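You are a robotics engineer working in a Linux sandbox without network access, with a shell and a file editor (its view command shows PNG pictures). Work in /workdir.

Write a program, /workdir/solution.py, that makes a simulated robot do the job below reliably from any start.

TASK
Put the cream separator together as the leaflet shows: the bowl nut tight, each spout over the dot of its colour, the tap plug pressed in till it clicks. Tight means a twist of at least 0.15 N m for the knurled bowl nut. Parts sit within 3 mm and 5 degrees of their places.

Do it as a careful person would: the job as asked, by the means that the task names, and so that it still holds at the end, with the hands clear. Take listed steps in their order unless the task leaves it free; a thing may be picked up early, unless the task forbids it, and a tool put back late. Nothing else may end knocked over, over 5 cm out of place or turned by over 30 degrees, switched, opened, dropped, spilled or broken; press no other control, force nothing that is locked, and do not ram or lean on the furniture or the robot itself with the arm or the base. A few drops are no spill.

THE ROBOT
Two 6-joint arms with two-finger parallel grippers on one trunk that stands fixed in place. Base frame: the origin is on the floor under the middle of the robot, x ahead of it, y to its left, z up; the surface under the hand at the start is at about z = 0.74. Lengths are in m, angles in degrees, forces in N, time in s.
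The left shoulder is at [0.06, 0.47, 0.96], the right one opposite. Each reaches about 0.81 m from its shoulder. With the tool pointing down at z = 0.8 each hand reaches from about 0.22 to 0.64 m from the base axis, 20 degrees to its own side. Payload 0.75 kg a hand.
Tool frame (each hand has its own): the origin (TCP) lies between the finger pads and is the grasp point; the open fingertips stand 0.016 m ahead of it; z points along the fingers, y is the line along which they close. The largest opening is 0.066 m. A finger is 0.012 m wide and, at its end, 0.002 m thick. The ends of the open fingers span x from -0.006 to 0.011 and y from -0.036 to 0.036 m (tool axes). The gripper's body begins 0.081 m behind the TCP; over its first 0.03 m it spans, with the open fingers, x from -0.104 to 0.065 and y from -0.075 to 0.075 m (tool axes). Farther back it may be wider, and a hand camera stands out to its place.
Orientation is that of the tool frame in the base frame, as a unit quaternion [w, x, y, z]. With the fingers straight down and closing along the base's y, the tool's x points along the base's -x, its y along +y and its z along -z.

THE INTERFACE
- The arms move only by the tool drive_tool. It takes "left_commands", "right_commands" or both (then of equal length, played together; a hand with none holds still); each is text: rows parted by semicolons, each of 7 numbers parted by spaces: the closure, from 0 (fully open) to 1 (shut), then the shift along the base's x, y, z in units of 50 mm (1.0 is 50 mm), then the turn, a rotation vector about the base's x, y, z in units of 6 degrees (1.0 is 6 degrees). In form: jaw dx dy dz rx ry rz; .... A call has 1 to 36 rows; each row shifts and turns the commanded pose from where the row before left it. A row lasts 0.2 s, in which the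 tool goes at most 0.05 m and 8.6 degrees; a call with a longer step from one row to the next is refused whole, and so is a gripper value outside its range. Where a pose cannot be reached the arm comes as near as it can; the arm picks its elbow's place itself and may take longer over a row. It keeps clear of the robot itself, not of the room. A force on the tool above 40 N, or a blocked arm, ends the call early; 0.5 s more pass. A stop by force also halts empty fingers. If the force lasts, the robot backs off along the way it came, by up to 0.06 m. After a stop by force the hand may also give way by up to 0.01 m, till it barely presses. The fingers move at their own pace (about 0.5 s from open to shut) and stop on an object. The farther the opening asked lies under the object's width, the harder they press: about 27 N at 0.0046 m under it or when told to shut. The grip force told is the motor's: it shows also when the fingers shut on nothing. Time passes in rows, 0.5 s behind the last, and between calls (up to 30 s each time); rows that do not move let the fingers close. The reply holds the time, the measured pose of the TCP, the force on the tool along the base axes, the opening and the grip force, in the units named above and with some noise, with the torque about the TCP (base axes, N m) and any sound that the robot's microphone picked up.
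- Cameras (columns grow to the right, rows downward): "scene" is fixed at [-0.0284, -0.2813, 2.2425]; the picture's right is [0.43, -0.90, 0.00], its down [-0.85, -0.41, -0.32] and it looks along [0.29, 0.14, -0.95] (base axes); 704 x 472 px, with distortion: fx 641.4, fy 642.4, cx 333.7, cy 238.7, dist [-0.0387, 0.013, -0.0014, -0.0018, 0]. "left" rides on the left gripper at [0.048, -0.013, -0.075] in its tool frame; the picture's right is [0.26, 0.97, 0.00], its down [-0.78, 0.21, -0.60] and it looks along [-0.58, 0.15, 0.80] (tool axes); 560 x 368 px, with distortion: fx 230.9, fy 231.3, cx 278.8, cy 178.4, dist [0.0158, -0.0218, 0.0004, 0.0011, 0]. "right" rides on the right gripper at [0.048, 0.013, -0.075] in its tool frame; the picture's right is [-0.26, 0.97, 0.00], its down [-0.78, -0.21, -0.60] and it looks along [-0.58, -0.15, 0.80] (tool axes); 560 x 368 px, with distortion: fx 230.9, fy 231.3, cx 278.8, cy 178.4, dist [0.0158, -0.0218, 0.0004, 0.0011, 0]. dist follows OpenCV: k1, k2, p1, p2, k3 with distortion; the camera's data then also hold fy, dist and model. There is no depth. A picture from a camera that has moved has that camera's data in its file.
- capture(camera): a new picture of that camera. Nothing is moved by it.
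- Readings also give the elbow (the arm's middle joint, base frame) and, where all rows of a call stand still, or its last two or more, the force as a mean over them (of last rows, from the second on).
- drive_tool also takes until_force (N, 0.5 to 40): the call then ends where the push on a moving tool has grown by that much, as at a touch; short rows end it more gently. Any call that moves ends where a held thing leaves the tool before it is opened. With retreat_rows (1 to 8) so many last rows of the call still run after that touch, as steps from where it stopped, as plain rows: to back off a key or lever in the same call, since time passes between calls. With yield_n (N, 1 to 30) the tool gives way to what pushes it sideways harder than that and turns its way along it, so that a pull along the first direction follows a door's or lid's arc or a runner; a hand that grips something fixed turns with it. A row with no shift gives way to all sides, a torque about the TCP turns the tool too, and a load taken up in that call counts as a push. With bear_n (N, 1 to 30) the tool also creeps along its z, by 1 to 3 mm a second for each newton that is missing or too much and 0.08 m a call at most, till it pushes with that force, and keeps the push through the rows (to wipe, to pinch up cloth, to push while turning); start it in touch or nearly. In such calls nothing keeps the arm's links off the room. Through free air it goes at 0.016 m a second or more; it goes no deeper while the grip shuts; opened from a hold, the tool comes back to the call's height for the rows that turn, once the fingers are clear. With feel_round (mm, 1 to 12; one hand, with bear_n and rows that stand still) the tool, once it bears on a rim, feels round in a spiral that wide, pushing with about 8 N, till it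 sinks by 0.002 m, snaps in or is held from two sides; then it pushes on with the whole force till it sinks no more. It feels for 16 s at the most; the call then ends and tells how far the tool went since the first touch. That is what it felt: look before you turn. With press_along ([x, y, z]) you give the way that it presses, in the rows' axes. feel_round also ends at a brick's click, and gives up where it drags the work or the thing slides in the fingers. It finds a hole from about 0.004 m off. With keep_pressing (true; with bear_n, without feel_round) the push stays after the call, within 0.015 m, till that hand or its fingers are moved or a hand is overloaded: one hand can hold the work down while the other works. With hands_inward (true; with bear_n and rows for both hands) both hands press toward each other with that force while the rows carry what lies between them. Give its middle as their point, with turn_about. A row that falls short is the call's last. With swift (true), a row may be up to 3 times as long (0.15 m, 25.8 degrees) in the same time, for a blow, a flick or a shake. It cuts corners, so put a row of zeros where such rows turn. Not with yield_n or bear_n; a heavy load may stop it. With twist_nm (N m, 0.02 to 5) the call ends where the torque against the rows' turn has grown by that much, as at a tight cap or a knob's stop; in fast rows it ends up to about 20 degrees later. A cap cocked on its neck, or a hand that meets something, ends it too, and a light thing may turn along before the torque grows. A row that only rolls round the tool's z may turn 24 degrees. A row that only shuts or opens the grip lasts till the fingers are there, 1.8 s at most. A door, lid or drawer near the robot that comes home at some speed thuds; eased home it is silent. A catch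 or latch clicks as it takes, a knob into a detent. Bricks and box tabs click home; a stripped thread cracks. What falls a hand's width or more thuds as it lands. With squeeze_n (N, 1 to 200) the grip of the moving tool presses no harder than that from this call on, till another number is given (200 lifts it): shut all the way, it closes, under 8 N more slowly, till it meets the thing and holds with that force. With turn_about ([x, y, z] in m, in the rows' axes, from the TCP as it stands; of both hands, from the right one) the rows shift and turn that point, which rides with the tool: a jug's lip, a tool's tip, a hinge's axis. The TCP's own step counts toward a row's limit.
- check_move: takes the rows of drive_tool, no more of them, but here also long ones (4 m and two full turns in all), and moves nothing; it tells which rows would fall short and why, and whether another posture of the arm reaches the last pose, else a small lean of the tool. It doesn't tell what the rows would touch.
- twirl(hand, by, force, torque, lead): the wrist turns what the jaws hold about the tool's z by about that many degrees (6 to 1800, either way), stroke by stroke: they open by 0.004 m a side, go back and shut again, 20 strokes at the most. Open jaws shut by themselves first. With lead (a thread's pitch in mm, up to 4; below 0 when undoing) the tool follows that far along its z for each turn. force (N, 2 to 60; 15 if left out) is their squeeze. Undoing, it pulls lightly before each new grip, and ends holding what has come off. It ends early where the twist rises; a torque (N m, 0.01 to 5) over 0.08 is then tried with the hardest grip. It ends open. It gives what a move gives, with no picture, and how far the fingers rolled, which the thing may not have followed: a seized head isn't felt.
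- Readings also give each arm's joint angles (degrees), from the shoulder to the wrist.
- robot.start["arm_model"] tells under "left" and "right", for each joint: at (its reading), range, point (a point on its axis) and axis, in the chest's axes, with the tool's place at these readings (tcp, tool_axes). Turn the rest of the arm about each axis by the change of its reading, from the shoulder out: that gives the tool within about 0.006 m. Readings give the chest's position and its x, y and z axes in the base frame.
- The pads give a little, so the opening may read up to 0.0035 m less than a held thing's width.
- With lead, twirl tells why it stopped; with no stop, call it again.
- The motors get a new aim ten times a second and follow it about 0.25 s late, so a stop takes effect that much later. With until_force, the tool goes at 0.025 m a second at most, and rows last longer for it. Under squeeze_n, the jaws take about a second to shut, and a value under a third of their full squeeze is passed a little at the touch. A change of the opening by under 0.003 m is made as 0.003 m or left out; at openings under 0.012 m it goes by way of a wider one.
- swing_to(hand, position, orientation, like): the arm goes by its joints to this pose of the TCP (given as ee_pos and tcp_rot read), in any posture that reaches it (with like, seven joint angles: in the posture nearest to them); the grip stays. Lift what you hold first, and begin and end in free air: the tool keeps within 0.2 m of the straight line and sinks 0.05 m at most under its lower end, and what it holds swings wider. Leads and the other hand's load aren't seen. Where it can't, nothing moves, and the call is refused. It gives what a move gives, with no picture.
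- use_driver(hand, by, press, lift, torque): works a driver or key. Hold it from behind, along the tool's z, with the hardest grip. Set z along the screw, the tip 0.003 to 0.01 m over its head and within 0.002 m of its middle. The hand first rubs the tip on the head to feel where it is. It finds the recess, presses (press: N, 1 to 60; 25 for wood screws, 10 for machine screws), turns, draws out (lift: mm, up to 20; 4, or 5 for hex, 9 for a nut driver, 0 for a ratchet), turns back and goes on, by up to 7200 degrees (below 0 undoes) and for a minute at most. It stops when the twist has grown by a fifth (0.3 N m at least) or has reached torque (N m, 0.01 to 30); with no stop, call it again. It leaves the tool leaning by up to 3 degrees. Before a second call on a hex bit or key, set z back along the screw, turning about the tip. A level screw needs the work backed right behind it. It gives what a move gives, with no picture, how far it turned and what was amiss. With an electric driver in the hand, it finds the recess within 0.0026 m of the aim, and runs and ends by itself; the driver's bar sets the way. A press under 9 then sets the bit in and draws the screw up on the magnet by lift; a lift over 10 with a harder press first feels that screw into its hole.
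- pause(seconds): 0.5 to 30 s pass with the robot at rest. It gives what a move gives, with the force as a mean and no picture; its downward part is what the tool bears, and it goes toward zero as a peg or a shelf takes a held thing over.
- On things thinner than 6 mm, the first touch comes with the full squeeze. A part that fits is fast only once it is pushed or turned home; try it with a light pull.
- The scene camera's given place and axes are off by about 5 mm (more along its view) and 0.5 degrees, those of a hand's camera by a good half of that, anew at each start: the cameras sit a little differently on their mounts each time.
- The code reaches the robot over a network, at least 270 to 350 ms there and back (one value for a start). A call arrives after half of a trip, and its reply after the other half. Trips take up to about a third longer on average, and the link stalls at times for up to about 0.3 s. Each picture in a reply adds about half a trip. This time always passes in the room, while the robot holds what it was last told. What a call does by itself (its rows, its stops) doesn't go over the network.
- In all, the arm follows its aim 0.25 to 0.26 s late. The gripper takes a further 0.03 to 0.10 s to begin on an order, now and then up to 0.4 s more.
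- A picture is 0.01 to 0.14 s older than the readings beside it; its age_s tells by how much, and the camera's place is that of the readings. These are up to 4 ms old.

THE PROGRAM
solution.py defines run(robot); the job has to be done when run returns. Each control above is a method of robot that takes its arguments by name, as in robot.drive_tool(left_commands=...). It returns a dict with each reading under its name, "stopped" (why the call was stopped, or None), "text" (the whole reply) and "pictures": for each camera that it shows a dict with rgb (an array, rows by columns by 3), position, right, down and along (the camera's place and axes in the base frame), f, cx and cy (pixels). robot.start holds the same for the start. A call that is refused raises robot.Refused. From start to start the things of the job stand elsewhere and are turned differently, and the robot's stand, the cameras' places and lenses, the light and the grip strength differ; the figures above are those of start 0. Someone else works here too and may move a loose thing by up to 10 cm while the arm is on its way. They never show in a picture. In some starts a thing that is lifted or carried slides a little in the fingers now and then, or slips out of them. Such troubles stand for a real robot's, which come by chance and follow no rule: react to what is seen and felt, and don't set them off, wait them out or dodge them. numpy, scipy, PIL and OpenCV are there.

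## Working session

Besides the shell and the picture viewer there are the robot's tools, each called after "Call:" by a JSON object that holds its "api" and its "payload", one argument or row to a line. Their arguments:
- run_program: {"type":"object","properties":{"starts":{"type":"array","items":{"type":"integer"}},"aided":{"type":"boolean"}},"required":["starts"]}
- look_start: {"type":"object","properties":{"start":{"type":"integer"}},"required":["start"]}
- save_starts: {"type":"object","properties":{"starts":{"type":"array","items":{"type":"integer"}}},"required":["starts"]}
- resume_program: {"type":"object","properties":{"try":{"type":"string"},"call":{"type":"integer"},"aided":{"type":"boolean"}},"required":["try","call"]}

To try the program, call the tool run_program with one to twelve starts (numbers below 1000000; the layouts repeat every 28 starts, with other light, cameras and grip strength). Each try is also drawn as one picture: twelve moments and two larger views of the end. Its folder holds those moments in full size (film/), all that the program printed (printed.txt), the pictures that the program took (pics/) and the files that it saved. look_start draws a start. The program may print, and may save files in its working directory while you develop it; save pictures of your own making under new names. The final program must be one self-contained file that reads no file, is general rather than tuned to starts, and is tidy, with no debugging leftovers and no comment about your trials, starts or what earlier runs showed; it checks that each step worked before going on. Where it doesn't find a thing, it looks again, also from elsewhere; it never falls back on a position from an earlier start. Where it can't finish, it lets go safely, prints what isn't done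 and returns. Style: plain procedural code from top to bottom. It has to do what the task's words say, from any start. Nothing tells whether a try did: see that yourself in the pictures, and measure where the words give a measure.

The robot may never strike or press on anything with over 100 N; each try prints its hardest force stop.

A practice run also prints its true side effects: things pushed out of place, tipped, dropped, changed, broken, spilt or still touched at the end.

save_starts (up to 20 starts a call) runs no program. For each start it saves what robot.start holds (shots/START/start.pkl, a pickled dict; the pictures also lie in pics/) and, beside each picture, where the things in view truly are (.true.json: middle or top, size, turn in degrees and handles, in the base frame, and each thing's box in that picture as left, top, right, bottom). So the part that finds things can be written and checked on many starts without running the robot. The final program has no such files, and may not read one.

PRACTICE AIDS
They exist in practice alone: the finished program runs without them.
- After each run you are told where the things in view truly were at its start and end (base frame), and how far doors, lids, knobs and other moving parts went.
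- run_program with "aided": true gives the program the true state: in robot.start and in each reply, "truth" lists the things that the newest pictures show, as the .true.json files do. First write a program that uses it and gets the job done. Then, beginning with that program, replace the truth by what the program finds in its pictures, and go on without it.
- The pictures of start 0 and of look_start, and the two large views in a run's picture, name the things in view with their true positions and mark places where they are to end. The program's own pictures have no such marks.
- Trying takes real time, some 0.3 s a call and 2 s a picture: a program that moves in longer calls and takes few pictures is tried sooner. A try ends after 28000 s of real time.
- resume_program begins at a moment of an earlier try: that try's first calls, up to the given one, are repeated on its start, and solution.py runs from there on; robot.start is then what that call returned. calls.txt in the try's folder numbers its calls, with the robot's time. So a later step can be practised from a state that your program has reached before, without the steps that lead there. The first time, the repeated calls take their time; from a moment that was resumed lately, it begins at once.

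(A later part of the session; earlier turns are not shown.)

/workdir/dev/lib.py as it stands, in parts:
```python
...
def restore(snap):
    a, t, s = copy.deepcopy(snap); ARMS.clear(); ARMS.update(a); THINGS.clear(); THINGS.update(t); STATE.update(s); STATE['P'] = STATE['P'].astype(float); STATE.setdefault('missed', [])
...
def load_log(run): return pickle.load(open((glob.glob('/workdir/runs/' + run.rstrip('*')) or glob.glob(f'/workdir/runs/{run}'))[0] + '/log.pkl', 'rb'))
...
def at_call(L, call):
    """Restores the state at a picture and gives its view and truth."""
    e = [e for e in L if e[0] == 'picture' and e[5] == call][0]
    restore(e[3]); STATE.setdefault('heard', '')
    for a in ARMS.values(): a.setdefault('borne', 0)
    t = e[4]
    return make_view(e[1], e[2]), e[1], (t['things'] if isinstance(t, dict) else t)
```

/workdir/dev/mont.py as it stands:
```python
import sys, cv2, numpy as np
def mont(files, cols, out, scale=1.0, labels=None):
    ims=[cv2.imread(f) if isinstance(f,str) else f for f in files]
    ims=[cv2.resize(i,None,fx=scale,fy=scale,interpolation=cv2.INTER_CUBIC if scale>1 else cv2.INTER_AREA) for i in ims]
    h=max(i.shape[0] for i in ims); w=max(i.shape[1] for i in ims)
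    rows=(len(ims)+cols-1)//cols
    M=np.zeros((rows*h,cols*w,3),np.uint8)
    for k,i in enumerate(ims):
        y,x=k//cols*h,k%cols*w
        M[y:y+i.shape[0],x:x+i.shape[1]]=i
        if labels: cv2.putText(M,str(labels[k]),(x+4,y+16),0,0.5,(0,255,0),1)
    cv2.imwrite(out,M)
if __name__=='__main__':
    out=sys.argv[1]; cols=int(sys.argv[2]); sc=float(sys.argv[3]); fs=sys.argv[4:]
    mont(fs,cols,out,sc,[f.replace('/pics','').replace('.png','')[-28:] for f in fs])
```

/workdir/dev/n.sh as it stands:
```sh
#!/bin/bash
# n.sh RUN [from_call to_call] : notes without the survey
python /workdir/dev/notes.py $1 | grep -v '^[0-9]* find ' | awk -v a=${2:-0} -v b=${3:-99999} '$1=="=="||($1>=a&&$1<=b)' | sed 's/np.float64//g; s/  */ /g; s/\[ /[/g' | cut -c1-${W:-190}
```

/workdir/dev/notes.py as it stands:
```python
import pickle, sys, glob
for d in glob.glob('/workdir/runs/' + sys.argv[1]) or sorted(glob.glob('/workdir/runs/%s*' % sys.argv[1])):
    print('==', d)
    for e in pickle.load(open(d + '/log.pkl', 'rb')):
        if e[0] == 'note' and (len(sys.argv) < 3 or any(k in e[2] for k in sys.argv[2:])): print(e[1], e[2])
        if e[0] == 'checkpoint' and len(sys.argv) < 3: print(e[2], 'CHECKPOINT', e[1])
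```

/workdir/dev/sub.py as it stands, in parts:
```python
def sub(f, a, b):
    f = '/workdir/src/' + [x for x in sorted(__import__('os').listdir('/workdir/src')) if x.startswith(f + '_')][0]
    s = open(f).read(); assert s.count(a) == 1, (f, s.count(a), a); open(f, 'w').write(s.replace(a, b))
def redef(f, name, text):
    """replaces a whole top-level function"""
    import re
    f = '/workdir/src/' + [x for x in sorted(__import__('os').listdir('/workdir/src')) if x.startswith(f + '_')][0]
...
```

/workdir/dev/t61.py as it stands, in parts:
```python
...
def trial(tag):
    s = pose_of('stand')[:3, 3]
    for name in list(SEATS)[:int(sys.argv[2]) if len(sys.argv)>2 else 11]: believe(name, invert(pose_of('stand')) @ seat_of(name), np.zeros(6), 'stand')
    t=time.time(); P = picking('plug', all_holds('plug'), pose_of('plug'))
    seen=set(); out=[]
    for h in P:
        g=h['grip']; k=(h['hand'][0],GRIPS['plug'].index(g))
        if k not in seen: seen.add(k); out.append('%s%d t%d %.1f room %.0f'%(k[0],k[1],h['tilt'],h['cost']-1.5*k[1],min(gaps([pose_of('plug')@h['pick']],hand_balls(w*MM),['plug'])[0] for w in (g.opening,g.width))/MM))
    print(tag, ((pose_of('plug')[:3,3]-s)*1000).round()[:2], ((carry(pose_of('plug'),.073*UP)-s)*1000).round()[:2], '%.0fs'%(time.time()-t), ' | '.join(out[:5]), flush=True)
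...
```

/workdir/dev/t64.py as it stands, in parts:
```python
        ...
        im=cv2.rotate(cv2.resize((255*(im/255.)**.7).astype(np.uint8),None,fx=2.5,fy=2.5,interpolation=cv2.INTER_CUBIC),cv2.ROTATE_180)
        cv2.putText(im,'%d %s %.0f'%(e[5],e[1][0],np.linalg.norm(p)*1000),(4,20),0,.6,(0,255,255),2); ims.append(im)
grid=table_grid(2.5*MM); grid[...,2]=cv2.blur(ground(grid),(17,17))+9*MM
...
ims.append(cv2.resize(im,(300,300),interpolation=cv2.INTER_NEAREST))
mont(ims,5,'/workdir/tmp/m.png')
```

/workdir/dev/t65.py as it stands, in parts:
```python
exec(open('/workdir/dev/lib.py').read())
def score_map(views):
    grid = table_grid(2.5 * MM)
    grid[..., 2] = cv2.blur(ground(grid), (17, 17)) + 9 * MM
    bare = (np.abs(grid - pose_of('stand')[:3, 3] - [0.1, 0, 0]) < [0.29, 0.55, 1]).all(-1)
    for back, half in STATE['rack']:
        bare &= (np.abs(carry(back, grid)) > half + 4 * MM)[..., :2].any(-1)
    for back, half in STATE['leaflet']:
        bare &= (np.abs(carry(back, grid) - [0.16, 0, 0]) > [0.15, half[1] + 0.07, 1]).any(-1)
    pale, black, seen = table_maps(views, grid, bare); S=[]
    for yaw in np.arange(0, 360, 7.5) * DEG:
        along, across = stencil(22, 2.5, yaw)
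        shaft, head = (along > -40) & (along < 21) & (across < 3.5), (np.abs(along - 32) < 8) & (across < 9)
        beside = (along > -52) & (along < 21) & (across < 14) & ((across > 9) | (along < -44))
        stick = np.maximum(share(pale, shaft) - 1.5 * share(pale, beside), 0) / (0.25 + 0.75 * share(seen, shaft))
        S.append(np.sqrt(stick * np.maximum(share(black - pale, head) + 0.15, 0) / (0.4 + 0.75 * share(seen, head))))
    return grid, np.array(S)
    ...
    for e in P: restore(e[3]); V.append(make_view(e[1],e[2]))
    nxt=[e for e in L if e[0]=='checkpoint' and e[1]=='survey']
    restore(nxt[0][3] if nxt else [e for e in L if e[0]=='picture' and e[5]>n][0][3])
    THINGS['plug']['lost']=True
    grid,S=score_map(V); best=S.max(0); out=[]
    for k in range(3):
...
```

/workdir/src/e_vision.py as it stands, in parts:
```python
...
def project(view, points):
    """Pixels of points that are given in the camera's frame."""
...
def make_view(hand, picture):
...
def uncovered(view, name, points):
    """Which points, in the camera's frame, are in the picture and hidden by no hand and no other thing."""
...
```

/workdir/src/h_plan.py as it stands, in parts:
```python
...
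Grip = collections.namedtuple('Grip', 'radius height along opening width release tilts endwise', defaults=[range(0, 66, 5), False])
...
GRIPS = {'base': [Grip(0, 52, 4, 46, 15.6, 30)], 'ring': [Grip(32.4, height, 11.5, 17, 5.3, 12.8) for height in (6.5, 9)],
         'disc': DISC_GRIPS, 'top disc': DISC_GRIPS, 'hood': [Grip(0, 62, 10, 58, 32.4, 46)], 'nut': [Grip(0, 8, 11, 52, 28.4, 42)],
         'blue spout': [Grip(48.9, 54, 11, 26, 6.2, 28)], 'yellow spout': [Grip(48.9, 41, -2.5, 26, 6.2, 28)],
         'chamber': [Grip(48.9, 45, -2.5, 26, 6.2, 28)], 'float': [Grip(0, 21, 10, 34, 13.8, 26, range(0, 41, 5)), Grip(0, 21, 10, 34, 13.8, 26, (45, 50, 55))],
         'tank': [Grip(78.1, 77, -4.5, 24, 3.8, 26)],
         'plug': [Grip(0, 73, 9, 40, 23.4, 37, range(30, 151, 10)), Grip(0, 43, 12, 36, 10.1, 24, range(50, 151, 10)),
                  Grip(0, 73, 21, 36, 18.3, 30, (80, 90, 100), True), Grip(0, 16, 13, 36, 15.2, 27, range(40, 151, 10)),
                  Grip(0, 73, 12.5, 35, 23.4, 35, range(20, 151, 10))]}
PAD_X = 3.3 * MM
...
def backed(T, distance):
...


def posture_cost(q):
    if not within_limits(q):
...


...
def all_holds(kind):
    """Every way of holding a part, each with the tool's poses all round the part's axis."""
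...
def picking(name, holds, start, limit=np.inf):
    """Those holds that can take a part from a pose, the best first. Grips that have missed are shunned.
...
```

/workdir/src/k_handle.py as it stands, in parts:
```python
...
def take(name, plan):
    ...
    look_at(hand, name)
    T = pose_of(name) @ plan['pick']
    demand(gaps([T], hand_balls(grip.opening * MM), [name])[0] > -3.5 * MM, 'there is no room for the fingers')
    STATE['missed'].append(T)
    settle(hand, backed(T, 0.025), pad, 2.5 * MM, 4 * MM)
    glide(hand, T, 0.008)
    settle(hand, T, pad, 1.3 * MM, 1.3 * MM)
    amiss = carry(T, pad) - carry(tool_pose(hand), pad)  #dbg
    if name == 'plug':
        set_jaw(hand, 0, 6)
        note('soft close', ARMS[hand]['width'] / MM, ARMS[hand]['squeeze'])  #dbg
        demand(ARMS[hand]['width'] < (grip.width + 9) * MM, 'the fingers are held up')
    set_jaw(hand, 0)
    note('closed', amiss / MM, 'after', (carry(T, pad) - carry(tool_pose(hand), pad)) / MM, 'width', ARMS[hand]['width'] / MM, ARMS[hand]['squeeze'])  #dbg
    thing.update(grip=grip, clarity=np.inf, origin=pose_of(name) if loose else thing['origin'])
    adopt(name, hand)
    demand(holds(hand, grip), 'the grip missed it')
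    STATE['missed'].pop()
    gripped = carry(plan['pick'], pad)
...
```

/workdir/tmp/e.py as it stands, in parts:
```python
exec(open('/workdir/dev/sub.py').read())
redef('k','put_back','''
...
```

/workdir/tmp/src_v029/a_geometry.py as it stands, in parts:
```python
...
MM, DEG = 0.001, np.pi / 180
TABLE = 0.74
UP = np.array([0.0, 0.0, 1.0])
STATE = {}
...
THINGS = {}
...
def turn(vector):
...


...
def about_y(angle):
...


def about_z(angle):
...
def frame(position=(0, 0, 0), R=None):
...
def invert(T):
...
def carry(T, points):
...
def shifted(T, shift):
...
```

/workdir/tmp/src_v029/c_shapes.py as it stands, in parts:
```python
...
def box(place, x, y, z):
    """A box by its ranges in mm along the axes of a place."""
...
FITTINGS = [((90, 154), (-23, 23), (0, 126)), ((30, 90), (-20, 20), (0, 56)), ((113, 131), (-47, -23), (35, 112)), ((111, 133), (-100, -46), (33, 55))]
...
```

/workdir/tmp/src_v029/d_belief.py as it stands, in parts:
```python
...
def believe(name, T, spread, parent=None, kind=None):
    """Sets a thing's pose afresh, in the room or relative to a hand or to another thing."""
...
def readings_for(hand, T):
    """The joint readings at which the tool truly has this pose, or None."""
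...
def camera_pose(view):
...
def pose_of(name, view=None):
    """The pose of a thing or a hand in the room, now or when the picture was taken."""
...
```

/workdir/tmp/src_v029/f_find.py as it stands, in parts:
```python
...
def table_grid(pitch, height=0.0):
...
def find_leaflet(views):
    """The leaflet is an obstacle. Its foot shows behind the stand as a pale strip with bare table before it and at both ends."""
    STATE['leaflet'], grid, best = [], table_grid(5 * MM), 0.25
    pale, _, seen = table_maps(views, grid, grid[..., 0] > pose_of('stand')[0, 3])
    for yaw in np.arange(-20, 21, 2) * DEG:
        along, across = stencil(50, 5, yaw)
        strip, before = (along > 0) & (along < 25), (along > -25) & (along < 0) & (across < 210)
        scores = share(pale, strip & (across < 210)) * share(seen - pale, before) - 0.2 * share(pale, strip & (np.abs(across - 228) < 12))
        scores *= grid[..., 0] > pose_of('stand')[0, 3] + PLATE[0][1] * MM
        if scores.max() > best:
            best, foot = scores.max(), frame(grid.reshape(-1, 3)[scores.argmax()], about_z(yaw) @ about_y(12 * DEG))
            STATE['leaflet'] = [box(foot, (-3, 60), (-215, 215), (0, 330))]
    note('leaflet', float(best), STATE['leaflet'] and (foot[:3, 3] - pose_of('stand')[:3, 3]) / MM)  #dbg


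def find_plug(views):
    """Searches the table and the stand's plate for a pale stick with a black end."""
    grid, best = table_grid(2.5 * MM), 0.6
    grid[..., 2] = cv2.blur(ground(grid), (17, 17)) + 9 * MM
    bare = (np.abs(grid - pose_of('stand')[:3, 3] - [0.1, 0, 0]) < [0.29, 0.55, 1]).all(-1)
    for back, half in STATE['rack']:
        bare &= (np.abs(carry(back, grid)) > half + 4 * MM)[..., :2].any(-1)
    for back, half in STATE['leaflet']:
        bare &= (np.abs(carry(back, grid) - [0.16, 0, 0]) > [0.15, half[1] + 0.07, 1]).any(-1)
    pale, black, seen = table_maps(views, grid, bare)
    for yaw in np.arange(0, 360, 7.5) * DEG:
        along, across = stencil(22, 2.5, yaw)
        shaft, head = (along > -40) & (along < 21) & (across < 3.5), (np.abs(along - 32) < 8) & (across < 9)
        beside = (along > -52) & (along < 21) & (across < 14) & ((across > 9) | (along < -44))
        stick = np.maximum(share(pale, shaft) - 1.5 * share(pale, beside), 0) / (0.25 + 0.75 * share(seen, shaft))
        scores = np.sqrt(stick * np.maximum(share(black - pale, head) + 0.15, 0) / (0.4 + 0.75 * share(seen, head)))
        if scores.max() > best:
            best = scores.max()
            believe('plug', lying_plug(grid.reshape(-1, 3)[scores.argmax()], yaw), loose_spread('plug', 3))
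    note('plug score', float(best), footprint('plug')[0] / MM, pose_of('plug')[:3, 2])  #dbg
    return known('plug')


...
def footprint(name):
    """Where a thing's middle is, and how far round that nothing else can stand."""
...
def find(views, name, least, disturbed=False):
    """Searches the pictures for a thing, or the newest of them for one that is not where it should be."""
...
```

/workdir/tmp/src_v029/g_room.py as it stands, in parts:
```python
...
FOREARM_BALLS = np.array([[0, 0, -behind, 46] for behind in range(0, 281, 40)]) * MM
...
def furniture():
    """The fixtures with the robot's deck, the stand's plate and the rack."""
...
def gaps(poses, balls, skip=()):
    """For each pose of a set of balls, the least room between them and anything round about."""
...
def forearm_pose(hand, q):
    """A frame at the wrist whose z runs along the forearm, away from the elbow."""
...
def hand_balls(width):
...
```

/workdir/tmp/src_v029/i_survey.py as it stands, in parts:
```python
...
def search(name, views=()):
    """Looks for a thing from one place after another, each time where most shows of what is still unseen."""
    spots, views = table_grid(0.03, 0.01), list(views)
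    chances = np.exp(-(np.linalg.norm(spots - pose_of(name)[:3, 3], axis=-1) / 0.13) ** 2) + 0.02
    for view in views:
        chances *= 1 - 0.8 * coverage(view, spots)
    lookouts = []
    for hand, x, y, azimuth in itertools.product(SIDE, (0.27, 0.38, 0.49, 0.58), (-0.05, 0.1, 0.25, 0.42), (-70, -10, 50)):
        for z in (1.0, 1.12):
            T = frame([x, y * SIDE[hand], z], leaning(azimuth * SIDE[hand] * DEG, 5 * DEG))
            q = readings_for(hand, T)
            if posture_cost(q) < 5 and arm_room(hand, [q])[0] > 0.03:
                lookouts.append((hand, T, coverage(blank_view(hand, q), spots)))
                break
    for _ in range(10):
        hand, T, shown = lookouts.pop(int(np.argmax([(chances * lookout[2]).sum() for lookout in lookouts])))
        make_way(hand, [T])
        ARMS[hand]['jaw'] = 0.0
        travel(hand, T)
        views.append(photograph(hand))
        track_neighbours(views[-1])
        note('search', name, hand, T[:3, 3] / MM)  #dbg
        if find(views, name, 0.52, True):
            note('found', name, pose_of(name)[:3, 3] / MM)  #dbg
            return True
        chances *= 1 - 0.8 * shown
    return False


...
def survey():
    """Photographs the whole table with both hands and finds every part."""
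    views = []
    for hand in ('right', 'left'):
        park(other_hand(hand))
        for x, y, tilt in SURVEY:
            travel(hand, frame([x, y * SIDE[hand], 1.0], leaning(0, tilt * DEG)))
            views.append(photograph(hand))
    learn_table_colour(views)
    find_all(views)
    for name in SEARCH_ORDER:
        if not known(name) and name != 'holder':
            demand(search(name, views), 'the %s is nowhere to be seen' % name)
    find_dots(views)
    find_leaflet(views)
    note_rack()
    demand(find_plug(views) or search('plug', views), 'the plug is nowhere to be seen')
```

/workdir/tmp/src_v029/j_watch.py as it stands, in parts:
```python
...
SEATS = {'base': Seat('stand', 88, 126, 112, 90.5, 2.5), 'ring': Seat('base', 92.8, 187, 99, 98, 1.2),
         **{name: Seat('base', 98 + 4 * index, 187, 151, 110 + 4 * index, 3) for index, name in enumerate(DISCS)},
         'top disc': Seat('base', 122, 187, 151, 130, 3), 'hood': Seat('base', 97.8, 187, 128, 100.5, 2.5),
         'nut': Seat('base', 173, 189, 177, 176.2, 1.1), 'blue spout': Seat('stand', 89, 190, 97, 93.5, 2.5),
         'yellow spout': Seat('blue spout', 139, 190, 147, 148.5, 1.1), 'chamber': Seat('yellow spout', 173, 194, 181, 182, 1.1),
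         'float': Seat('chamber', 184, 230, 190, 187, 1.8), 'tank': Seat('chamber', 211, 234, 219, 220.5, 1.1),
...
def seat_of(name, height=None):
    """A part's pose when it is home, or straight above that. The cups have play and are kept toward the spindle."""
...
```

```bash
cd /workdir; python - <<'P'
exec(open('/workdir/dev/sub.py').read())
sub('f', "def find_plug(views):", "def find_plug(views, least):")
sub('f', "    grid, best = table_grid(2.5 * MM), 0.6\n", "    grid, best = table_grid(2.5 * MM), least\n")
sub('f', """    if name == 'plug':
        return find_plug(views)
""", "")
sub('i', "    for _ in range(10):\n        hand, T, shown", "    for tried in range(10):\n        hand, T, shown")
sub('i', "        if find(views, name, 0.52, True):", "        if find_plug(views, 0.72 - 0.03 * tried) if name == 'plug' else find(views, name, 0.52, True):")
sub('i', "find_plug(views) or", "find_plug(views, 0.7) or")
P
W=170 dev/n.sh 031_start32 | grep -E "leaflet|plug|TROUB" | head -12; cat > dev/t66.py <<'P'
exec(open('/workdir/dev/lib.py').read())
L=load_log(sys.argv[1]); P=[e for e in L if e[0]=='picture']; ims=[]
for e in P:
    restore(e[3]); v=make_view(e[1],e[2])
    restore(P[40][3]); c=footprint('plug')[0]
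    p=carry(invert(camera_pose(v)),c); u=project(v,p[None])[0]
    if p[2]>0 and 0<u[0]<560 and 0<u[1]<368 and uncovered(v,'plug',p[None])[0]:
        im=v['rgb'][...,::-1].copy(); im=cv2.resize((255*(im/255.)**.7).astype(np.uint8),None,fx=3,fy=3,interpolation=cv2.INTER_CUBIC)
        for back,half in STATE['leaflet']:
            for a,b in itertools.combinations(list(itertools.product((-1,1),repeat=3)),2):
                if np.abs(np.subtract(a,b)).sum()==2:
                    pts=carry(invert(camera_pose(v)),carry(invert(back),np.linspace(a,b,200)*half)); pts=pts[pts[:,2]>0.05]
                    for w in project(v,pts): cv2.circle(im,(int(w[0]*3+1),int(w[1]*3+1)),1,(0,255,0),-1)
        im=cv2.copyMakeBorder(im,240,240,240,240,0)[int(u[1]*3):int(u[1]*3)+480,int(u[0]*3):int(u[0]*3)+480]
        im=cv2.rotate(im,cv2.ROTATE_180)
        cv2.putText(im,'%d %s %.0f'%(e[5],e[1][0],np.linalg.norm(p)*1000),(4,20),0,.6,(0,255,255),2); ims.append((np.linalg.norm(p),im))
ims.sort(key=lambda x:x[0]); mont([i for _,i in ims[:6]],3,'/workdir/tmp/m.png')
print(pose_of('stand')[:3,3],c,pose_of('plug')[:3,2],[(invert(b)[:3,3],h) for b,h in STATE['leaflet']])
P
python dev/t66.py 031_start32
```

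```text
26 leaflet 0.68 [237.1 340.7 -0. ]
26 leaflet 0.64 [243.1 343.9 -0.1]
26 plug score 0.90 [647.5 -7.5 749.7] [-0.5 0.9 0.1]
28 TROUBLE fit_part ('base',) a part is no longer where it was 
103 DONE bring the plug within reach 
103 CHECKPOINT 3 bring the plug within reach
229 TROUBLE fit_part ('plug',) no hand can bring it home 
234 TROUBLE fit_part ('plug',) no hand can bring it home 
239 TROUBLE fit_part ('plug',) no hand can bring it home 
244 TROUBLE fit_part ('plug',) no hand can bring it home 
249 TROUBLE fit_part ('plug',) no hand can bring it home 
254 TROUBLE fit_part ('plug',) no hand can bring it home 
[ 0.4051 -0.1027  0.7402] [ 0.6475 -0.0075  0.7497] [-0.4982  0.8629  0.0849] [(array([0.7121, 0.2378, 0.8955]), array([0.0315, 0.215 , 0.165 ]))]
```

View /workdir/tmp/m.png

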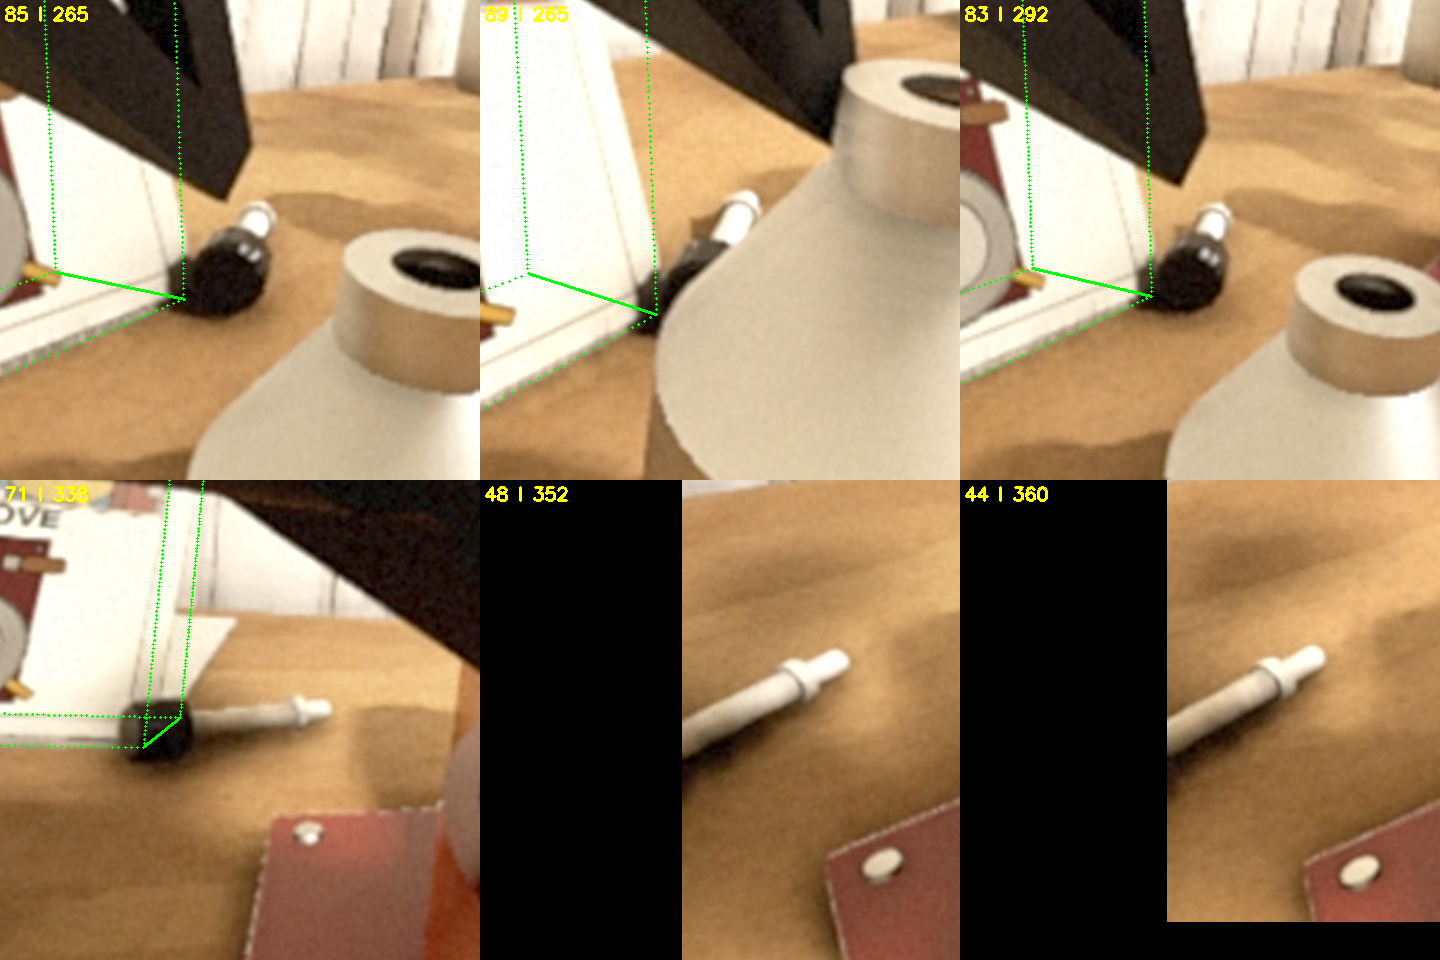

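```bash
cd /workdir; cat > dev/t67.py <<'P'
exec(open('/workdir/dev/lib.py').read())
L=load_log(sys.argv[1]); restore([e for e in L if e[0]=='checkpoint' and e[1]==sys.argv[2]][0][3])
name='plug'; start=pose_of('plug'); out=[]
def parts(T,width,skip):
    global furniture
    F=furniture(); f0=furniture; r={}
    balls=hand_balls(width); pts=carry(T,balls[:,:3])
    r['table']=(pts[:,2]-TABLE-balls[:,3]).min()
    for i,(back,half) in enumerate(F):
        b=np.abs(carry(back,pts))-half; d=np.linalg.norm(np.maximum(b,0),axis=-1)+np.minimum(b.max(-1),0)-balls[:,3]
        r['box%d/%d'%(i,d.argmin())]=d.min()
    r['all']=gaps([T],balls,skip)[0]+1e-6
    k=min(r,key=r.get); return k,round(r[k]*1000,1)
for hold in all_holds('plug'):
    grip=hold['grip']; slender=grip.height<60
    for skew in [0,-20,20,-40,40,-55,55] if slender else [0,-15,15]:
        sw=frame(grip.height*MM*UP,turn(skew*DEG*start[2,:3]))@frame(-grip.height*MM*UP)
        for P in hold['poses']:
            T=start@sw@P
            if T[2,2]>0: continue
            q=readings_for(hold['hand'],T); c=posture_cost(q)
            if c<np.inf:
                c2=max(posture_cost(readings_for(hold['hand'],X)) for X in (backed(T,.05),shifted(T,.005*UP)))
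                room=gaps([T,backed(T,.02),backed(T,.05)],hand_balls(grip.opening*MM),[] if slender else ['plug']).min()
                fa=gaps([forearm_pose(hold['hand'],q)],FOREARM_BALLS)[0]
                out.append((min(room,fa-.01),hold['hand'],GRIPS['plug'].index(grip),hold['tilt'],skew,round(c,1),round(c2,1),round(fa*1000),T,grip))
out.sort(key=lambda o:-o[0]); seen=collections.Counter()
for o in out:
    seen[o[1:3]]+=1
    if seen[o[1:3]]<=2: T,g=o[-2:]; print('%.1f'%(o[0]*1000),o[1:8],'lean %d az %d'%(np.arccos(-T[2,2])/DEG,np.arctan2(T[1,2],T[0,2])/DEG),[parts(backed(T,b),g.opening*MM,[] if g.height<60 else ['plug']) for b in (0,.05)])
print(len(FITTINGS))
P
python dev/t67.py 031_start32 'fit the hood' | sed 's/np.float64//g'; cat src/a_geometry.py | sed -n 60,134p
```

```text
def shifted(T, shift):
    return frame(T[:3, 3] + shift, T[:3, :3])


def nudged(T, step):
    """T shifted by step[:3] and turned about its own origin by step[3:]."""
    return frame(T[:3, 3] + step[:3], turn(step[3:]) @ T[:3, :3])


def difference(A, B):
    """The step that nudges B into A."""
    return np.r_[A[:3, 3] - B[:3, 3], turn_vector(A[:3, :3] @ B[:3, :3].T)]


def cross_matrix(v):
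    return np.array([[0, -v[2], v[1]], [v[2], 0, -v[0]], [-v[1], v[0], 0]])


def wrap(angle):
    return (angle + np.pi) % (2 * np.pi) - np.pi


def leaning(azimuth, tilt):
    """Tool axes with the fingers down and leaning toward the azimuth, the camera under them."""
    return about_z(azimuth) @ about_y(np.pi - tilt)


def shoulder(hand):
    return np.array([0.06, 0.47 * SIDE[hand], 0.96])


def linkage(hand, q):
    """The tool's pose at these joint angles, with each joint's axis and a point on it."""
    waist = about_z(q[0])
    fore = waist @ about_y(q[1] + q[2])
    rolled = fore @ about_z(q[3])
    R = rolled @ about_y(q[4]) @ about_z(q[5])
    root = shoulder(hand)
    elbow = root + UPPER_ARM * (waist @ about_y(q[1] + ELBOW_BEND))[:, 2]
    wrist = elbow + FOREARM * fore[:, 2]
    axes = np.array([UP, waist[:, 1], waist[:, 1], fore[:, 2], rolled[:, 1], R[:, 2]])
    return frame(wrist + WRIST * R[:, 2], R), axes, np.array([root, root, elbow, wrist, wrist, wrist])


def forward(hand, q):
    return linkage(hand, q)[0]


def jacobian(hand, q, point):
    _, axes, pivots = linkage(hand, q)
    return np.hstack([np.cross(axes, point - pivots), axes]).T


def inverse(hand, T):
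    """Joint angles for a tool pose, or None where it is out of reach."""
    wrist = T[:3, 3] - WRIST * T[:3, 2] - shoulder(hand)
    cosine = (wrist @ wrist - UPPER_ARM ** 2 - FOREARM ** 2) / (2 * UPPER_ARM * FOREARM)
    if abs(cosine) > 1:
        return None
    waist, bend = np.arctan2(wrist[1], wrist[0]), np.arccos(cosine)
    lean = np.arctan2(np.hypot(*wrist[:2]), wrist[2]) - np.arctan2(FOREARM * np.sin(bend), UPPER_ARM + FOREARM * cosine)
    M = (about_z(waist) @ about_y(lean + bend)).T @ T[:3, :3]
    return np.array([waist, lean - ELBOW_BEND, bend + ELBOW_BEND, np.arctan2(M[1, 2], M[0, 2]),
                     np.arccos(np.clip(M[2, 2], -1, 1)), np.arctan2(M[2, 1], -M[2, 0])])


def gravity_levers(hand, q):
    """How hard the arm's weight turns each joint, about 1 at full stretch."""
    T, axes, pivots = linkage(hand, q)
    centres = np.array([pivots[2], pivots[3], carry(T, [-0.02, 0, -0.12])])
    weights = np.array([[0, 0, 0], [0.5, 0.5, 0.9], [0, 0.8, 1.6], [0, 0, 12], [0, 0, 12], [0, 0, 12]])
    arms = weights @ centres - weights.sum(1)[:, None] * pivots
    return (np.cross(arms, -UP) * axes).sum(1)

Traceback (most recent call last):
  File "/workdir/dev/t67.py", line 2, in <module>
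    L=load_log(sys.argv[1]); restore([e for e in L if e[0]=='checkpoint' and e[1]==sys.argv[2]][0][3])
                                     ~~~~~~~~~~~~~~~~~~~~~~~~~~~~~~~~~~~~~~~~~~~~~~~~~~~~~~~~~~^^^
IndexError: list index out of range
```

```bash
cd /workdir; sed -i "s/restore(\[e for e in L if e\[0\]=='checkpoint' and e\[1\]==sys.argv\[2\]\]\[0\]\[3\])/restore([e for e in L if e[0]=='picture' and e[5]>=int(sys.argv[2])][0][3])/" dev/t67.py; python dev/t67.py 031_start32 103 | sed 's/np.float64//g'; grep -n "FITTINGS =" -A4 src/*.py | cut -c1-220; grep -n "JOINT_LOW" src/a_geometry.py
```

```text
-2.7 ('left', 4, -40, 15, (1.2), (1.2), 97) lean 51 az -20 [('box6/1', (-2.7)), ('table', (28.7))]
-2.8 ('left', 4, 50, -15, (1.8), (1.7), 103) lean 44 az -41 [('box6/14', (-2.8)), ('box6/13', (27.6))]
-5.7 ('left', 0, -40, 0, (2.0), inf, 101) lean 51 az -35 [('table', (-5.7)), ('table', (25.3))]
-7.5 ('left', 0, -30, 15, (2.1), (2.2), 74) lean 59 az -28 [('box6/1', (-7.5)), ('table', (19.4))]
4
src/c_shapes.py:43:FITTINGS = [((90, 154), (-23, 23), (0, 126)), ((30, 90), (-20, 20), (0, 56)), ((113, 131), (-47, -23), (35, 112)), ((111, 133), (-100, -46), (33, 55))]
src/c_shapes.py-44-
src/c_shapes.py-45-# The outline of a finger as its camera sees it, and two hulls round it: x, distance from the pad, z.
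src/c_shapes.py-46-FINGER_EDGE = np.array([[-19.16, 5.12, -35.02], [-1.15, 0.15, 15.09], [8.54, 0.63, 16.58], [16.7, 19.3, -24.86]]) * MM
src/c_shapes.py-47-FINGERTIP = FINGER_EDGE[2] * [1, 0, 1]
20:JOINT_LOW = np.array([-170, -95, 24, -165, 12, -168]) * DEG
```

```bash
cd /workdir; python - <<'P'
exec(open('/workdir/dev/sub.py').read())
sub('h', """[Grip(0, 73, 9, 40, 23.4, 37, range(30, 151, 10)), Grip(0, 43, 12, 36, 10.1, 24, range(50, 151, 10)),
                  Grip(0, 73, 21, 36, 18.3, 30, (80, 90, 100), True), Grip(0, 16, 13, 36, 15.2, 27, range(40, 151, 10)),
                  Grip(0, 73, 12.5, 35, 23.4, 35, range(20, 151, 10))]}""",
"""[Grip(0, 73, 9, 40, 23.4, 37, range(30, 151, 10)), Grip(0, 43, 12, 36, 10.1, 24, range(20, 151, 10)),
                  Grip(0, 16, 13, 36, 15.2, 27, range(20, 151, 10)), Grip(0, 73, 12.5, 35, 23.4, 35, range(20, 151, 10)),
                  Grip(0, 73, 19.5, 36, 18.3, 30, (80, 90, 100), True)]}""")
P
sed -i 's/seen\[o\[1:3\]\]<=2/seen[o[1:3]]<=4/' dev/t67.py; python dev/t67.py 031_start32 103 | sed 's/np.float64//g'; sed -n 1,30p src/a_geometry.py
```

```text
-2.7 ('left', 3, -40, 15, (1.2), (1.2), 97) lean 51 az -20 [('box6/1', (-2.7)), ('table', (28.7))]
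-2.8 ('left', 3, 50, -15, (1.8), (1.7), 103) lean 44 az -41 [('box6/14', (-2.8)), ('box6/13', (27.6))]
-3.3 ('left', 3, -30, 15, (2.1), (2.2), 75) lean 59 az -28 [('box6/1', (-3.3)), ('table', (22.4))]
-3.5 ('left', 3, 40, 15, (2.2), (2.2), 93) lean 51 az -20 [('box6/13', (-3.5)), ('table', (30.4))]
-5.7 ('left', 0, -40, 0, (2.0), inf, 101) lean 51 az -35 [('table', (-5.7)), ('table', (25.3))]
-7.5 ('left', 0, -30, 15, (2.1), (2.2), 74) lean 59 az -28 [('box6/1', (-7.5)), ('table', (19.4))]
-7.8 ('left', 0, -30, 15, (1.4), (1.4), 88) lean 56 az -53 [('box6/2', (-7.8)), ('box6/0', (21.1))]
-8.1 ('left', 0, -40, 15, (1.4), (1.4), 113) lean 46 az -31 [('box6/1', (-8.1)), ('box6/0', (29.6))]
4
"""Puts the cream separator together with two soft arms, guided by their hand cameras."""
import collections
import itertools

import cv2
import numpy as np
from scipy.spatial.distance import cdist

MM, DEG = 0.001, np.pi / 180
TABLE = 0.74
UP = np.array([0.0, 0.0, 1.0])
STATE = {}
ARMS = {}
THINGS = {}

# ---------------------------------------------------------------- geometry

UPPER_ARM, FOREARM, WRIST, ELBOW_BEND = 0.3059, 0.300, 0.1997, 11.2 * DEG
SIDE = {'left': 1.0, 'right': -1.0}
JOINT_LOW = np.array([-170, -95, 24, -165, 12, -168]) * DEG
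JOINT_HIGH = np.array([170, 68.5, 165, 165, 120, 168]) * DEG


def turn(vector):
    return cv2.Rodrigues(np.asarray(vector, float))[0]


def turn_vector(R):
    skew = np.array([R[2, 1] - R[1, 2], R[0, 2] - R[2, 0], R[1, 0] - R[0, 1]]) / 2
    size = np.linalg.norm(skew)
```

```bash
cd /workdir; cat > dev/t68.py <<'P'
exec(open('/workdir/dev/lib.py').read())
ims=[]
for run,calls in (('031_start32',(85,71,20,22)),):
  L=load_log(run); last=[e for e in L if e[0]=='picture' and e[5]>=100][0]
  for c in calls:
    v,h,t=at_call(L,c); restore(last[3])
    back,half=STATE['leaflet'][0]; foot=invert(back)@frame([-0.0285,0,-0.165])@frame(R=about_y(-12*DEG))
    im=cv2.resize((255*(v['rgb'][...,::-1]/255.)**.9).astype(np.uint8),None,fx=1.4,fy=1.4,interpolation=cv2.INTER_CUBIC)
    for lean,col in ((12,(0,255,0)),(20,(255,0,0)),(28,(0,0,255))):
        F=foot@frame(R=about_y(lean*DEG))
        pts=np.r_[np.linspace([0,-.21,0],[0,-.21,.297],40),np.linspace([0,.21,0],[0,.21,.297],40),np.linspace([0,-.21,0],[0,.21,0],40),np.linspace([0,-.21,.297],[0,.21,.297],40)]
        pts=carry(invert(camera_pose(v)),carry(F,pts)); pts=pts[pts[:,2]>0.05]
        for w in project(v,pts): cv2.circle(im,(int(w[0]*1.4),int(w[1]*1.4)),1,col,-1)
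    ims.append(cv2.rotate(im,cv2.ROTATE_180))
mont(ims,2,'/workdir/tmp/m.png')
P
python dev/t68.py
```

```text
(no output)
```

View /workdir/tmp/m.png

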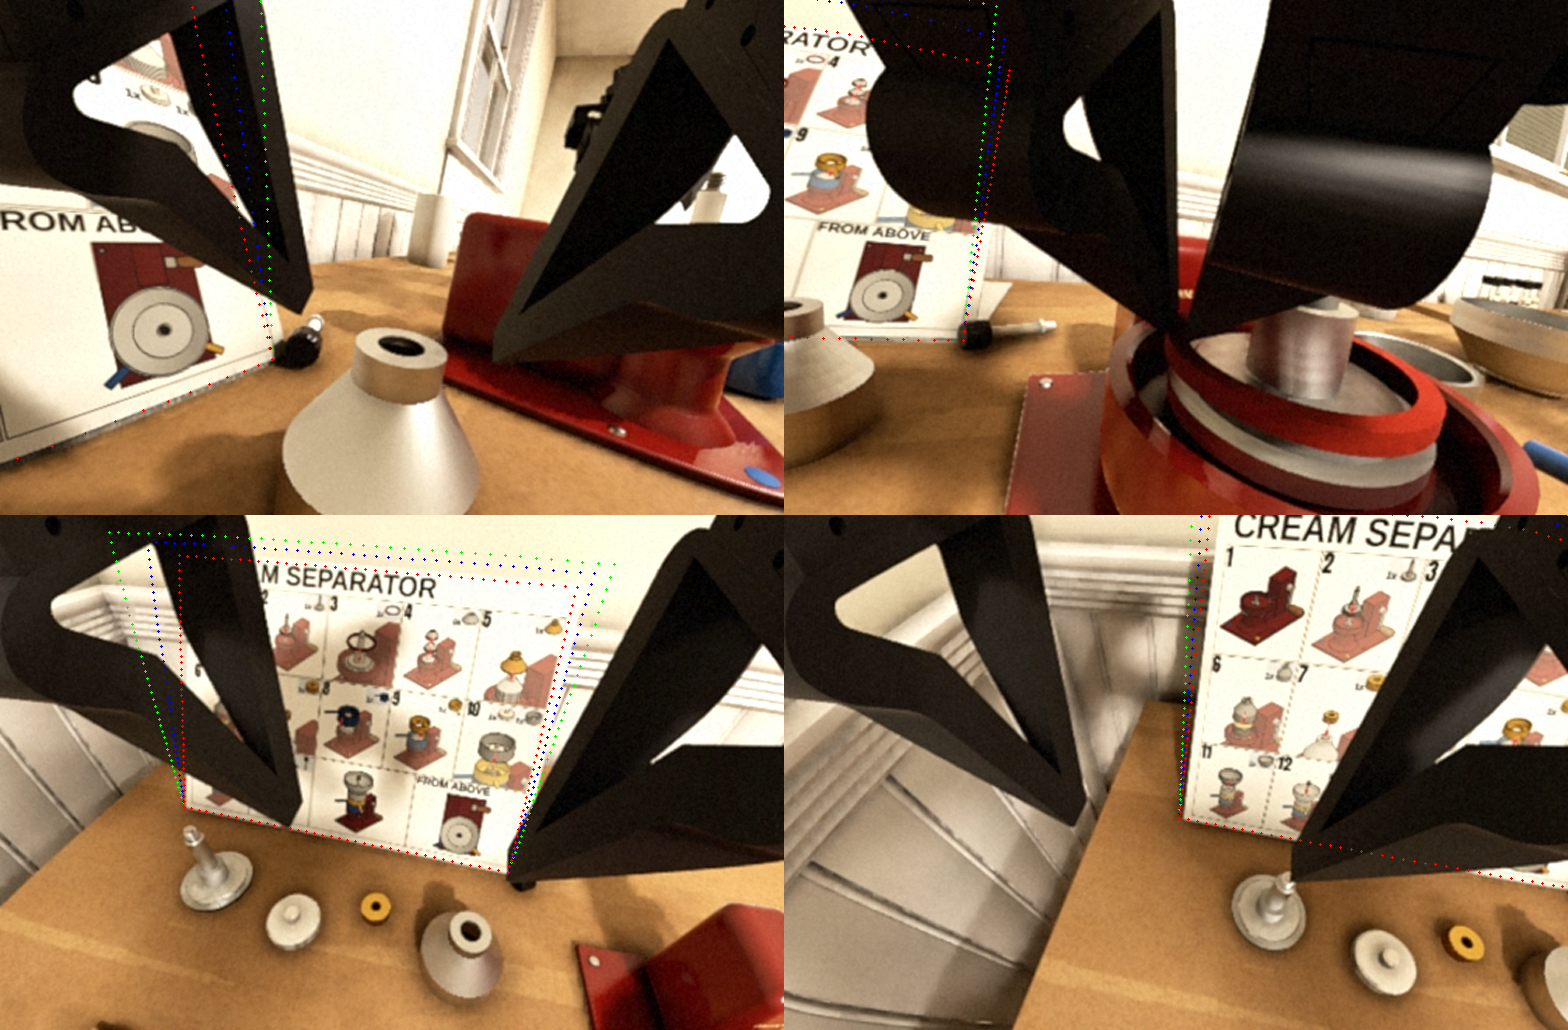

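```bash
cd /workdir; grep -n "def uncovered" -B22 -A28 src/e_vision.py; grep -n "def box" -A6 src/*.py
```

```text
142-def visible_edges(view, kind, T, pitch=4.0, solids=None):
143-    """Edge points and tangents, in its own frame, that a thing at the pose T turns to the camera."""
144-    found = []
145-    for solid in SHAPES[kind][:solids]:
146-        eye = invert(T @ solid['place'])[:3, 3]
147-        spacing = pitch * np.linalg.norm(eye - solid['outline'][:, 1].mean() * UP) / view['focal'][0]
148-        points, tangents, outward = body_edges(solid, eye, spacing * (0.6 if solid['rounded'] else 1))
149-        R = solid['place'][:3, :3]
150-        found.append(np.c_[carry(solid['place'], points), tangents @ R.T, outward @ R.T])
151-    points, tangents, outward = np.hsplit(np.concatenate(found), 3)
152-    seen = ~blocked(kind, T, carry(T, points + 0.2 * MM * outward))
153-    return points[seen], tangents[seen]
154-
155-
156-def behind_box(back, half, points):
157-    """Which points, in the camera's frame, have a box before them."""
158-    rays = points @ back[:3, :3].T + 1e-9
159-    crossings = np.array([(-half - back[:3, 3]) / rays, (half - back[:3, 3]) / rays])
160-    enter, leave = crossings.min(0).max(1), crossings.max(0).min(1)
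161-    return (0 < enter) & (enter < np.minimum(leave, 0.99))
162-
163-
164:def uncovered(view, name, points):
165-    """Which points, in the camera's frame, are in the picture and hidden by no hand and no other thing."""
166-    free = (pixel_values(view['clear'], project(view, points)) > 0) & (points[:, 2] > 0.02)
167-    room = invert(camera_pose(view))
168-    T, balls = view['other_hand']
169-    centres, lengths = carry(room @ T, balls[:, :3]), np.linalg.norm(points, axis=1, keepdims=True)
170-    along = points / lengths @ centres.T
171-    free &= ~(((centres ** 2).sum(1) - along ** 2 < balls[:, 3] ** 2) & (along > 0) & (along < lengths)).any(1)
172-    for back, half in fixtures():
173-        free &= ~behind_box(back @ invert(room), half, points)
174-    for other, thing in THINGS.items():
175-        if other != name and not thing['lost'] and free.any():
176-            T = room @ pose_of(other, view)
177-            rays = points[free]
178-            nearest = rays * np.clip(rays @ T[:3, 3] / (rays * rays).sum(1), 0, 1)[:, None]
179-            near = np.flatnonzero(free)[np.linalg.norm(nearest - T[:3, 3], axis=1) < REACH[thing['kind']]]
180-            if len(near):
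181-                free[near] = ~blocked(thing['kind'], T, points[near] * (1 - 1.5 * MM / lengths[near]))
182-    return free
183-
184-
185-REACH = {kind: max(np.linalg.norm(solid['place'][:3, 3]) + np.hypot(*solid['outline'].T).max() for solid in solids)
186-         for kind, solids in SHAPES.items()}
187-
188-
189-def sum_over_shifts(images, at, reach):
190-    """For each shift of the points by up to reach pixels, the sum of each one's image at its place."""
191-    total = np.zeros((2 * reach + 1, 2 * reach + 1), np.float32)
192-    for image, (column, row) in zip(images, np.rint(at).astype(int) - reach):
src/c_shapes.py:8:def box(place, x, y, z):
src/c_shapes.py-9-    """A box by its ranges in mm along the axes of a place."""
src/c_shapes.py-10-    ranges = np.array([x, y, z]) * MM
src/c_shapes.py-11-    return invert(place @ frame(ranges.mean(1))), (ranges[:, 1] - ranges[:, 0]) / 2
src/c_shapes.py-12-
src/c_shapes.py-13-
src/c_shapes.py-14-def cup(height, inside):
```

```bash
cd /workdir; python - <<'P'
exec(open('/workdir/dev/sub.py').read())
sub('f', "about_z(yaw) @ about_y(12 * DEG))", "about_z(yaw) @ about_y(26 * DEG))")
sub('f', "box(foot, (-3, 60), (-215, 215), (0, 330))", "box(foot, (0, 60), (-211, 211), (-20, 310))")
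sub('f', "        bare &= (np.abs(carry(back, grid) - [0.16, 0, 0]) > [0.15, half[1] + 0.07, 1]).any(-1)\n",
"""        behind, aside, _ = np.moveaxis(carry(back, grid) + half * [1, 0, 0], -1, 0)
        bare &= (behind < -10 * MM) | (np.abs(aside) > half[1] + np.maximum(behind, 0))
""")
s=open('/workdir/dev/t65.py').read()
s=s.replace("""        bare &= (np.abs(carry(back, grid) - [0.16, 0, 0]) > [0.15, half[1] + 0.07, 1]).any(-1)
""","""        behind, aside, _ = np.moveaxis(carry(back, grid) + half * [1, 0, 0], -1, 0)
        bare &= (behind < -10 * MM) | (np.abs(aside) > half[1] + np.maximum(behind, 0))
""").replace("    THINGS['plug']['lost']=True\n    grid","    THINGS['plug']['lost']=True; find_leaflet(V)\n    grid")
open('/workdir/dev/t65.py','w').write(s)
P
(OMP_NUM_THREADS=1 timeout 500 python dev/t65.py runs/031_* runs/030_start54 > tmp/a.txt 2>&1 &  OMP_NUM_THREADS=1 timeout 500 python dev/t65.py runs/029_start{29,30,31,34,36,37,38} runs/028_start{44,47,51} runs/027_start{46,32} > tmp/b.txt 2>&1; wait); cat tmp/a.txt tmp/b.txt | sed -E 's/\) [^|]*/) /g' | cut -c1-170
```

```text
031_start28 0.82 (300,-87) | 0.60 (302,-202) | 0.55 (495,-480) 
031_start32 0.90 (647,-7) | 0.47 (262,-297) | 0.42 (592,347) 
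031_start33 0.88 (520,-97) | 0.52 (742,-62) | 0.52 (680,-27) 
031_start35 0.89 (572,9) | 0.49 (497,289) | 0.46 (532,-455) 
031_start39 0.85 (320,-102) | 0.53 (552,-457) | 0.52 (645,-537) 
031_start40 0.92 (485,-40) | 0.52 (512,-482) | 0.47 (260,-297) 
031_start41 0.86 (652,-75) | 0.57 (602,229) | 0.51 (545,-392) 
031_start45 0.89 (335,-247) | 0.49 (560,-330) | 0.46 (357,-300) 
031_start52 0.89 (285,-217) | 0.52 (340,-185) | 0.50 (645,-260) 
031_start53 0.66 (462,-207) | 0.57 (492,-472) | 0.49 (440,-490) 
031_start54 0.57 (607,-117) | 0.42 (670,92) | 0.42 (597,-442) 
031_start55 0.89 (275,-100) | 0.49 (335,-325) | 0.45 (520,-512) 
030_start54 0.65 (607,-117) | 0.43 (545,-475) | 0.40 (600,-440) 
029_start29 0.94 (250,-190) | 0.47 (722,-480) | 0.46 (675,-557) 
029_start30 0.91 (525,-252) | 0.45 (532,-492) | 0.44 (682,-570) 
029_start31 0.91 (352,-37) | 0.48 (615,339) | 0.45 (257,-292) 
029_start34 0.92 (290,-62) | 0.52 (250,-95) | 0.48 (597,249) 
029_start36 0.83 (335,-212) | 0.45 (607,312) | 0.43 (705,64) 
029_start37 0.81 (282,7) | 0.47 (577,67) | 0.39 (682,-235) 
029_start38 0.74 (325,-137) | 0.59 (642,337) | 0.54 (265,-300) 
028_start44 0.79 (560,-132) | 0.48 (637,-222) | 0.42 (585,-230) 
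028_start47 0.80 (440,-312) | 0.42 (520,-452) | 0.40 (310,-225) 
028_start51 0.93 (350,-22) | 0.51 (622,-462) | 0.50 (717,-605) 
027_start46 0.82 (285,144) | 0.48 (617,-70) | 0.48 (625,-235) 
027_start32 0.88 (647,-7) | 0.82 (640,54) | 0.47 (272,-305) 
```

```bash
cd /workdir; sed -i 's/behind < -10 \* MM/behind < -18 * MM/' src/f_find.py dev/t65.py; ls -d runs/*_start4 runs/*_start32; OMP_NUM_THREADS=1 timeout 500 python dev/t65.py runs/031_start{32,41,35} runs/027_start32 2>&1 | sed -E 's/\) [^|]*/) /g' | cut -c1-170
cat > dev/t69.py <<'P'
exec(open('/workdir/dev/lib.py').read())
def note(*w): pass
for run in sys.argv[1:]:
    L=load_log(run); n=[e[1] for e in L if e[0]=='note' and e[2].startswith('plug score')][0]; V=[]
    for e in [e for e in L if e[0]=='picture' and e[5]<=n]: restore(e[3]); V.append(make_view(e[1],e[2]))
    restore([e for e in L if e[0]=='picture' and e[5]>n][0][3]); find_leaflet(V); find_plug(V,0.4)
    for name in list(SEATS)[:11]: believe(name, invert(pose_of('stand')) @ seat_of(name), np.zeros(6), 'stand')
    t=time.time(); P = picking('plug', all_holds('plug'), pose_of('plug')); seen=set(); out=[]
    for h in P:
        g=h['grip']; k=(h['hand'][0],GRIPS['plug'].index(g))
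        if k not in seen: seen.add(k); out.append('%s%d t%d %.1f room %.0f'%(k[0],k[1],h['tilt'],h['cost'],min(gaps([pose_of('plug')@h['pick']],hand_balls(w*MM),['plug'])[0] for w in (g.opening,g.width))/MM))
    print(run, (footprint('plug')[0]*1000).round()[:2], '%.0fs'%(time.time()-t), ' | '.join(out[:5]), flush=True)
P
OMP_NUM_THREADS=1 timeout 400 python dev/t69.py 031_start32 027_start32 030_start54 031_start33 031_start35 031_start41 031_start53
```

```text
runs/019_start4
runs/027_start32
runs/030_start32
runs/031_start32
031_start32 0.89 (647,-7) | 0.47 (262,-297) | 0.42 (592,347) 
031_start41 0.86 (652,-75) | 0.55 (600,229) | 0.51 (545,-392) 
031_start35 0.89 (572,9) | 0.49 (497,289) | 0.46 (532,-455) 
027_start32 0.88 (647,-7) | 0.47 (272,-305) | 0.41 (585,332) 
031_start32 [645. -13.] 1s l3 t-40 4.2 room 2 | l0 t-30 5.0 room -1
027_start32 [643.  -8.] 1s l0 t-40 3.0 room 3 | l3 t-30 3.4 room 4
030_start54 [ 545. -475.] 6s 
031_start33 [743. -63.] 1s 
031_start35 [570.  15.] 4s l2 t120 4.4 room 1 | l1 t120 4.4 room 1 | l3 t130 5.4 room 1
031_start41 [643. -75.] 1s 
031_start53 [ 493. -473.] 6s r4 t80 4.3 room -2
```

```bash
cd /workdir; sed -i "s/find_leaflet(V); find_plug/THINGS['plug']['lost']=True; find_leaflet(V); find_plug/" dev/t69.py; OMP_NUM_THREADS=1 timeout 400 python dev/t69.py 031_start32 027_start32 030_start54 031_start33 031_start35 031_start41 031_start53 031_start45 031_start52 031_start40
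```

```text
031_start32 [648.  -8.] 1s l3 t-40 4.9 room 2 | l0 t40 5.3 room -2
027_start32 [648.  -8.] 1s l3 t-40 4.2 room 2 | l0 t-30 4.9 room -1
030_start54 [ 608. -118.] 3s r4 t-80 6.1 room 2
031_start33 [520. -98.] 5s l4 t-80 5.7 room 1
031_start35 [573.  10.] 3s l0 t-120 4.8 room 0 | l3 t120 4.8 room 2 | l1 t120 5.2 room -1 | l2 t-120 6.4 room 1
031_start41 [653. -75.] 1s 
031_start53 [ 463. -208.] 8s r1 t-120 1.9 room 5 | r2 t90 2.0 room 4 | r0 t-110 3.5 room -1 | r3 t-110 4.4 room 0
031_start45 [ 335. -248.] 8s r4 t-100 3.2 room 7 | r3 t60 4.2 room -0 | r1 t130 6.7 room -1
031_start52 [ 285. -218.] 9s r3 t-90 4.4 room 1 | r0 t100 4.8 room -0
031_start40 [485. -40.] 7s l0 t-120 2.9 room 1 | l2 t-120 3.5 room 3 | l3 t-120 3.5 room 5 | l1 t-120 3.9 room 2 | l4 t-100 5.5 room 1
```

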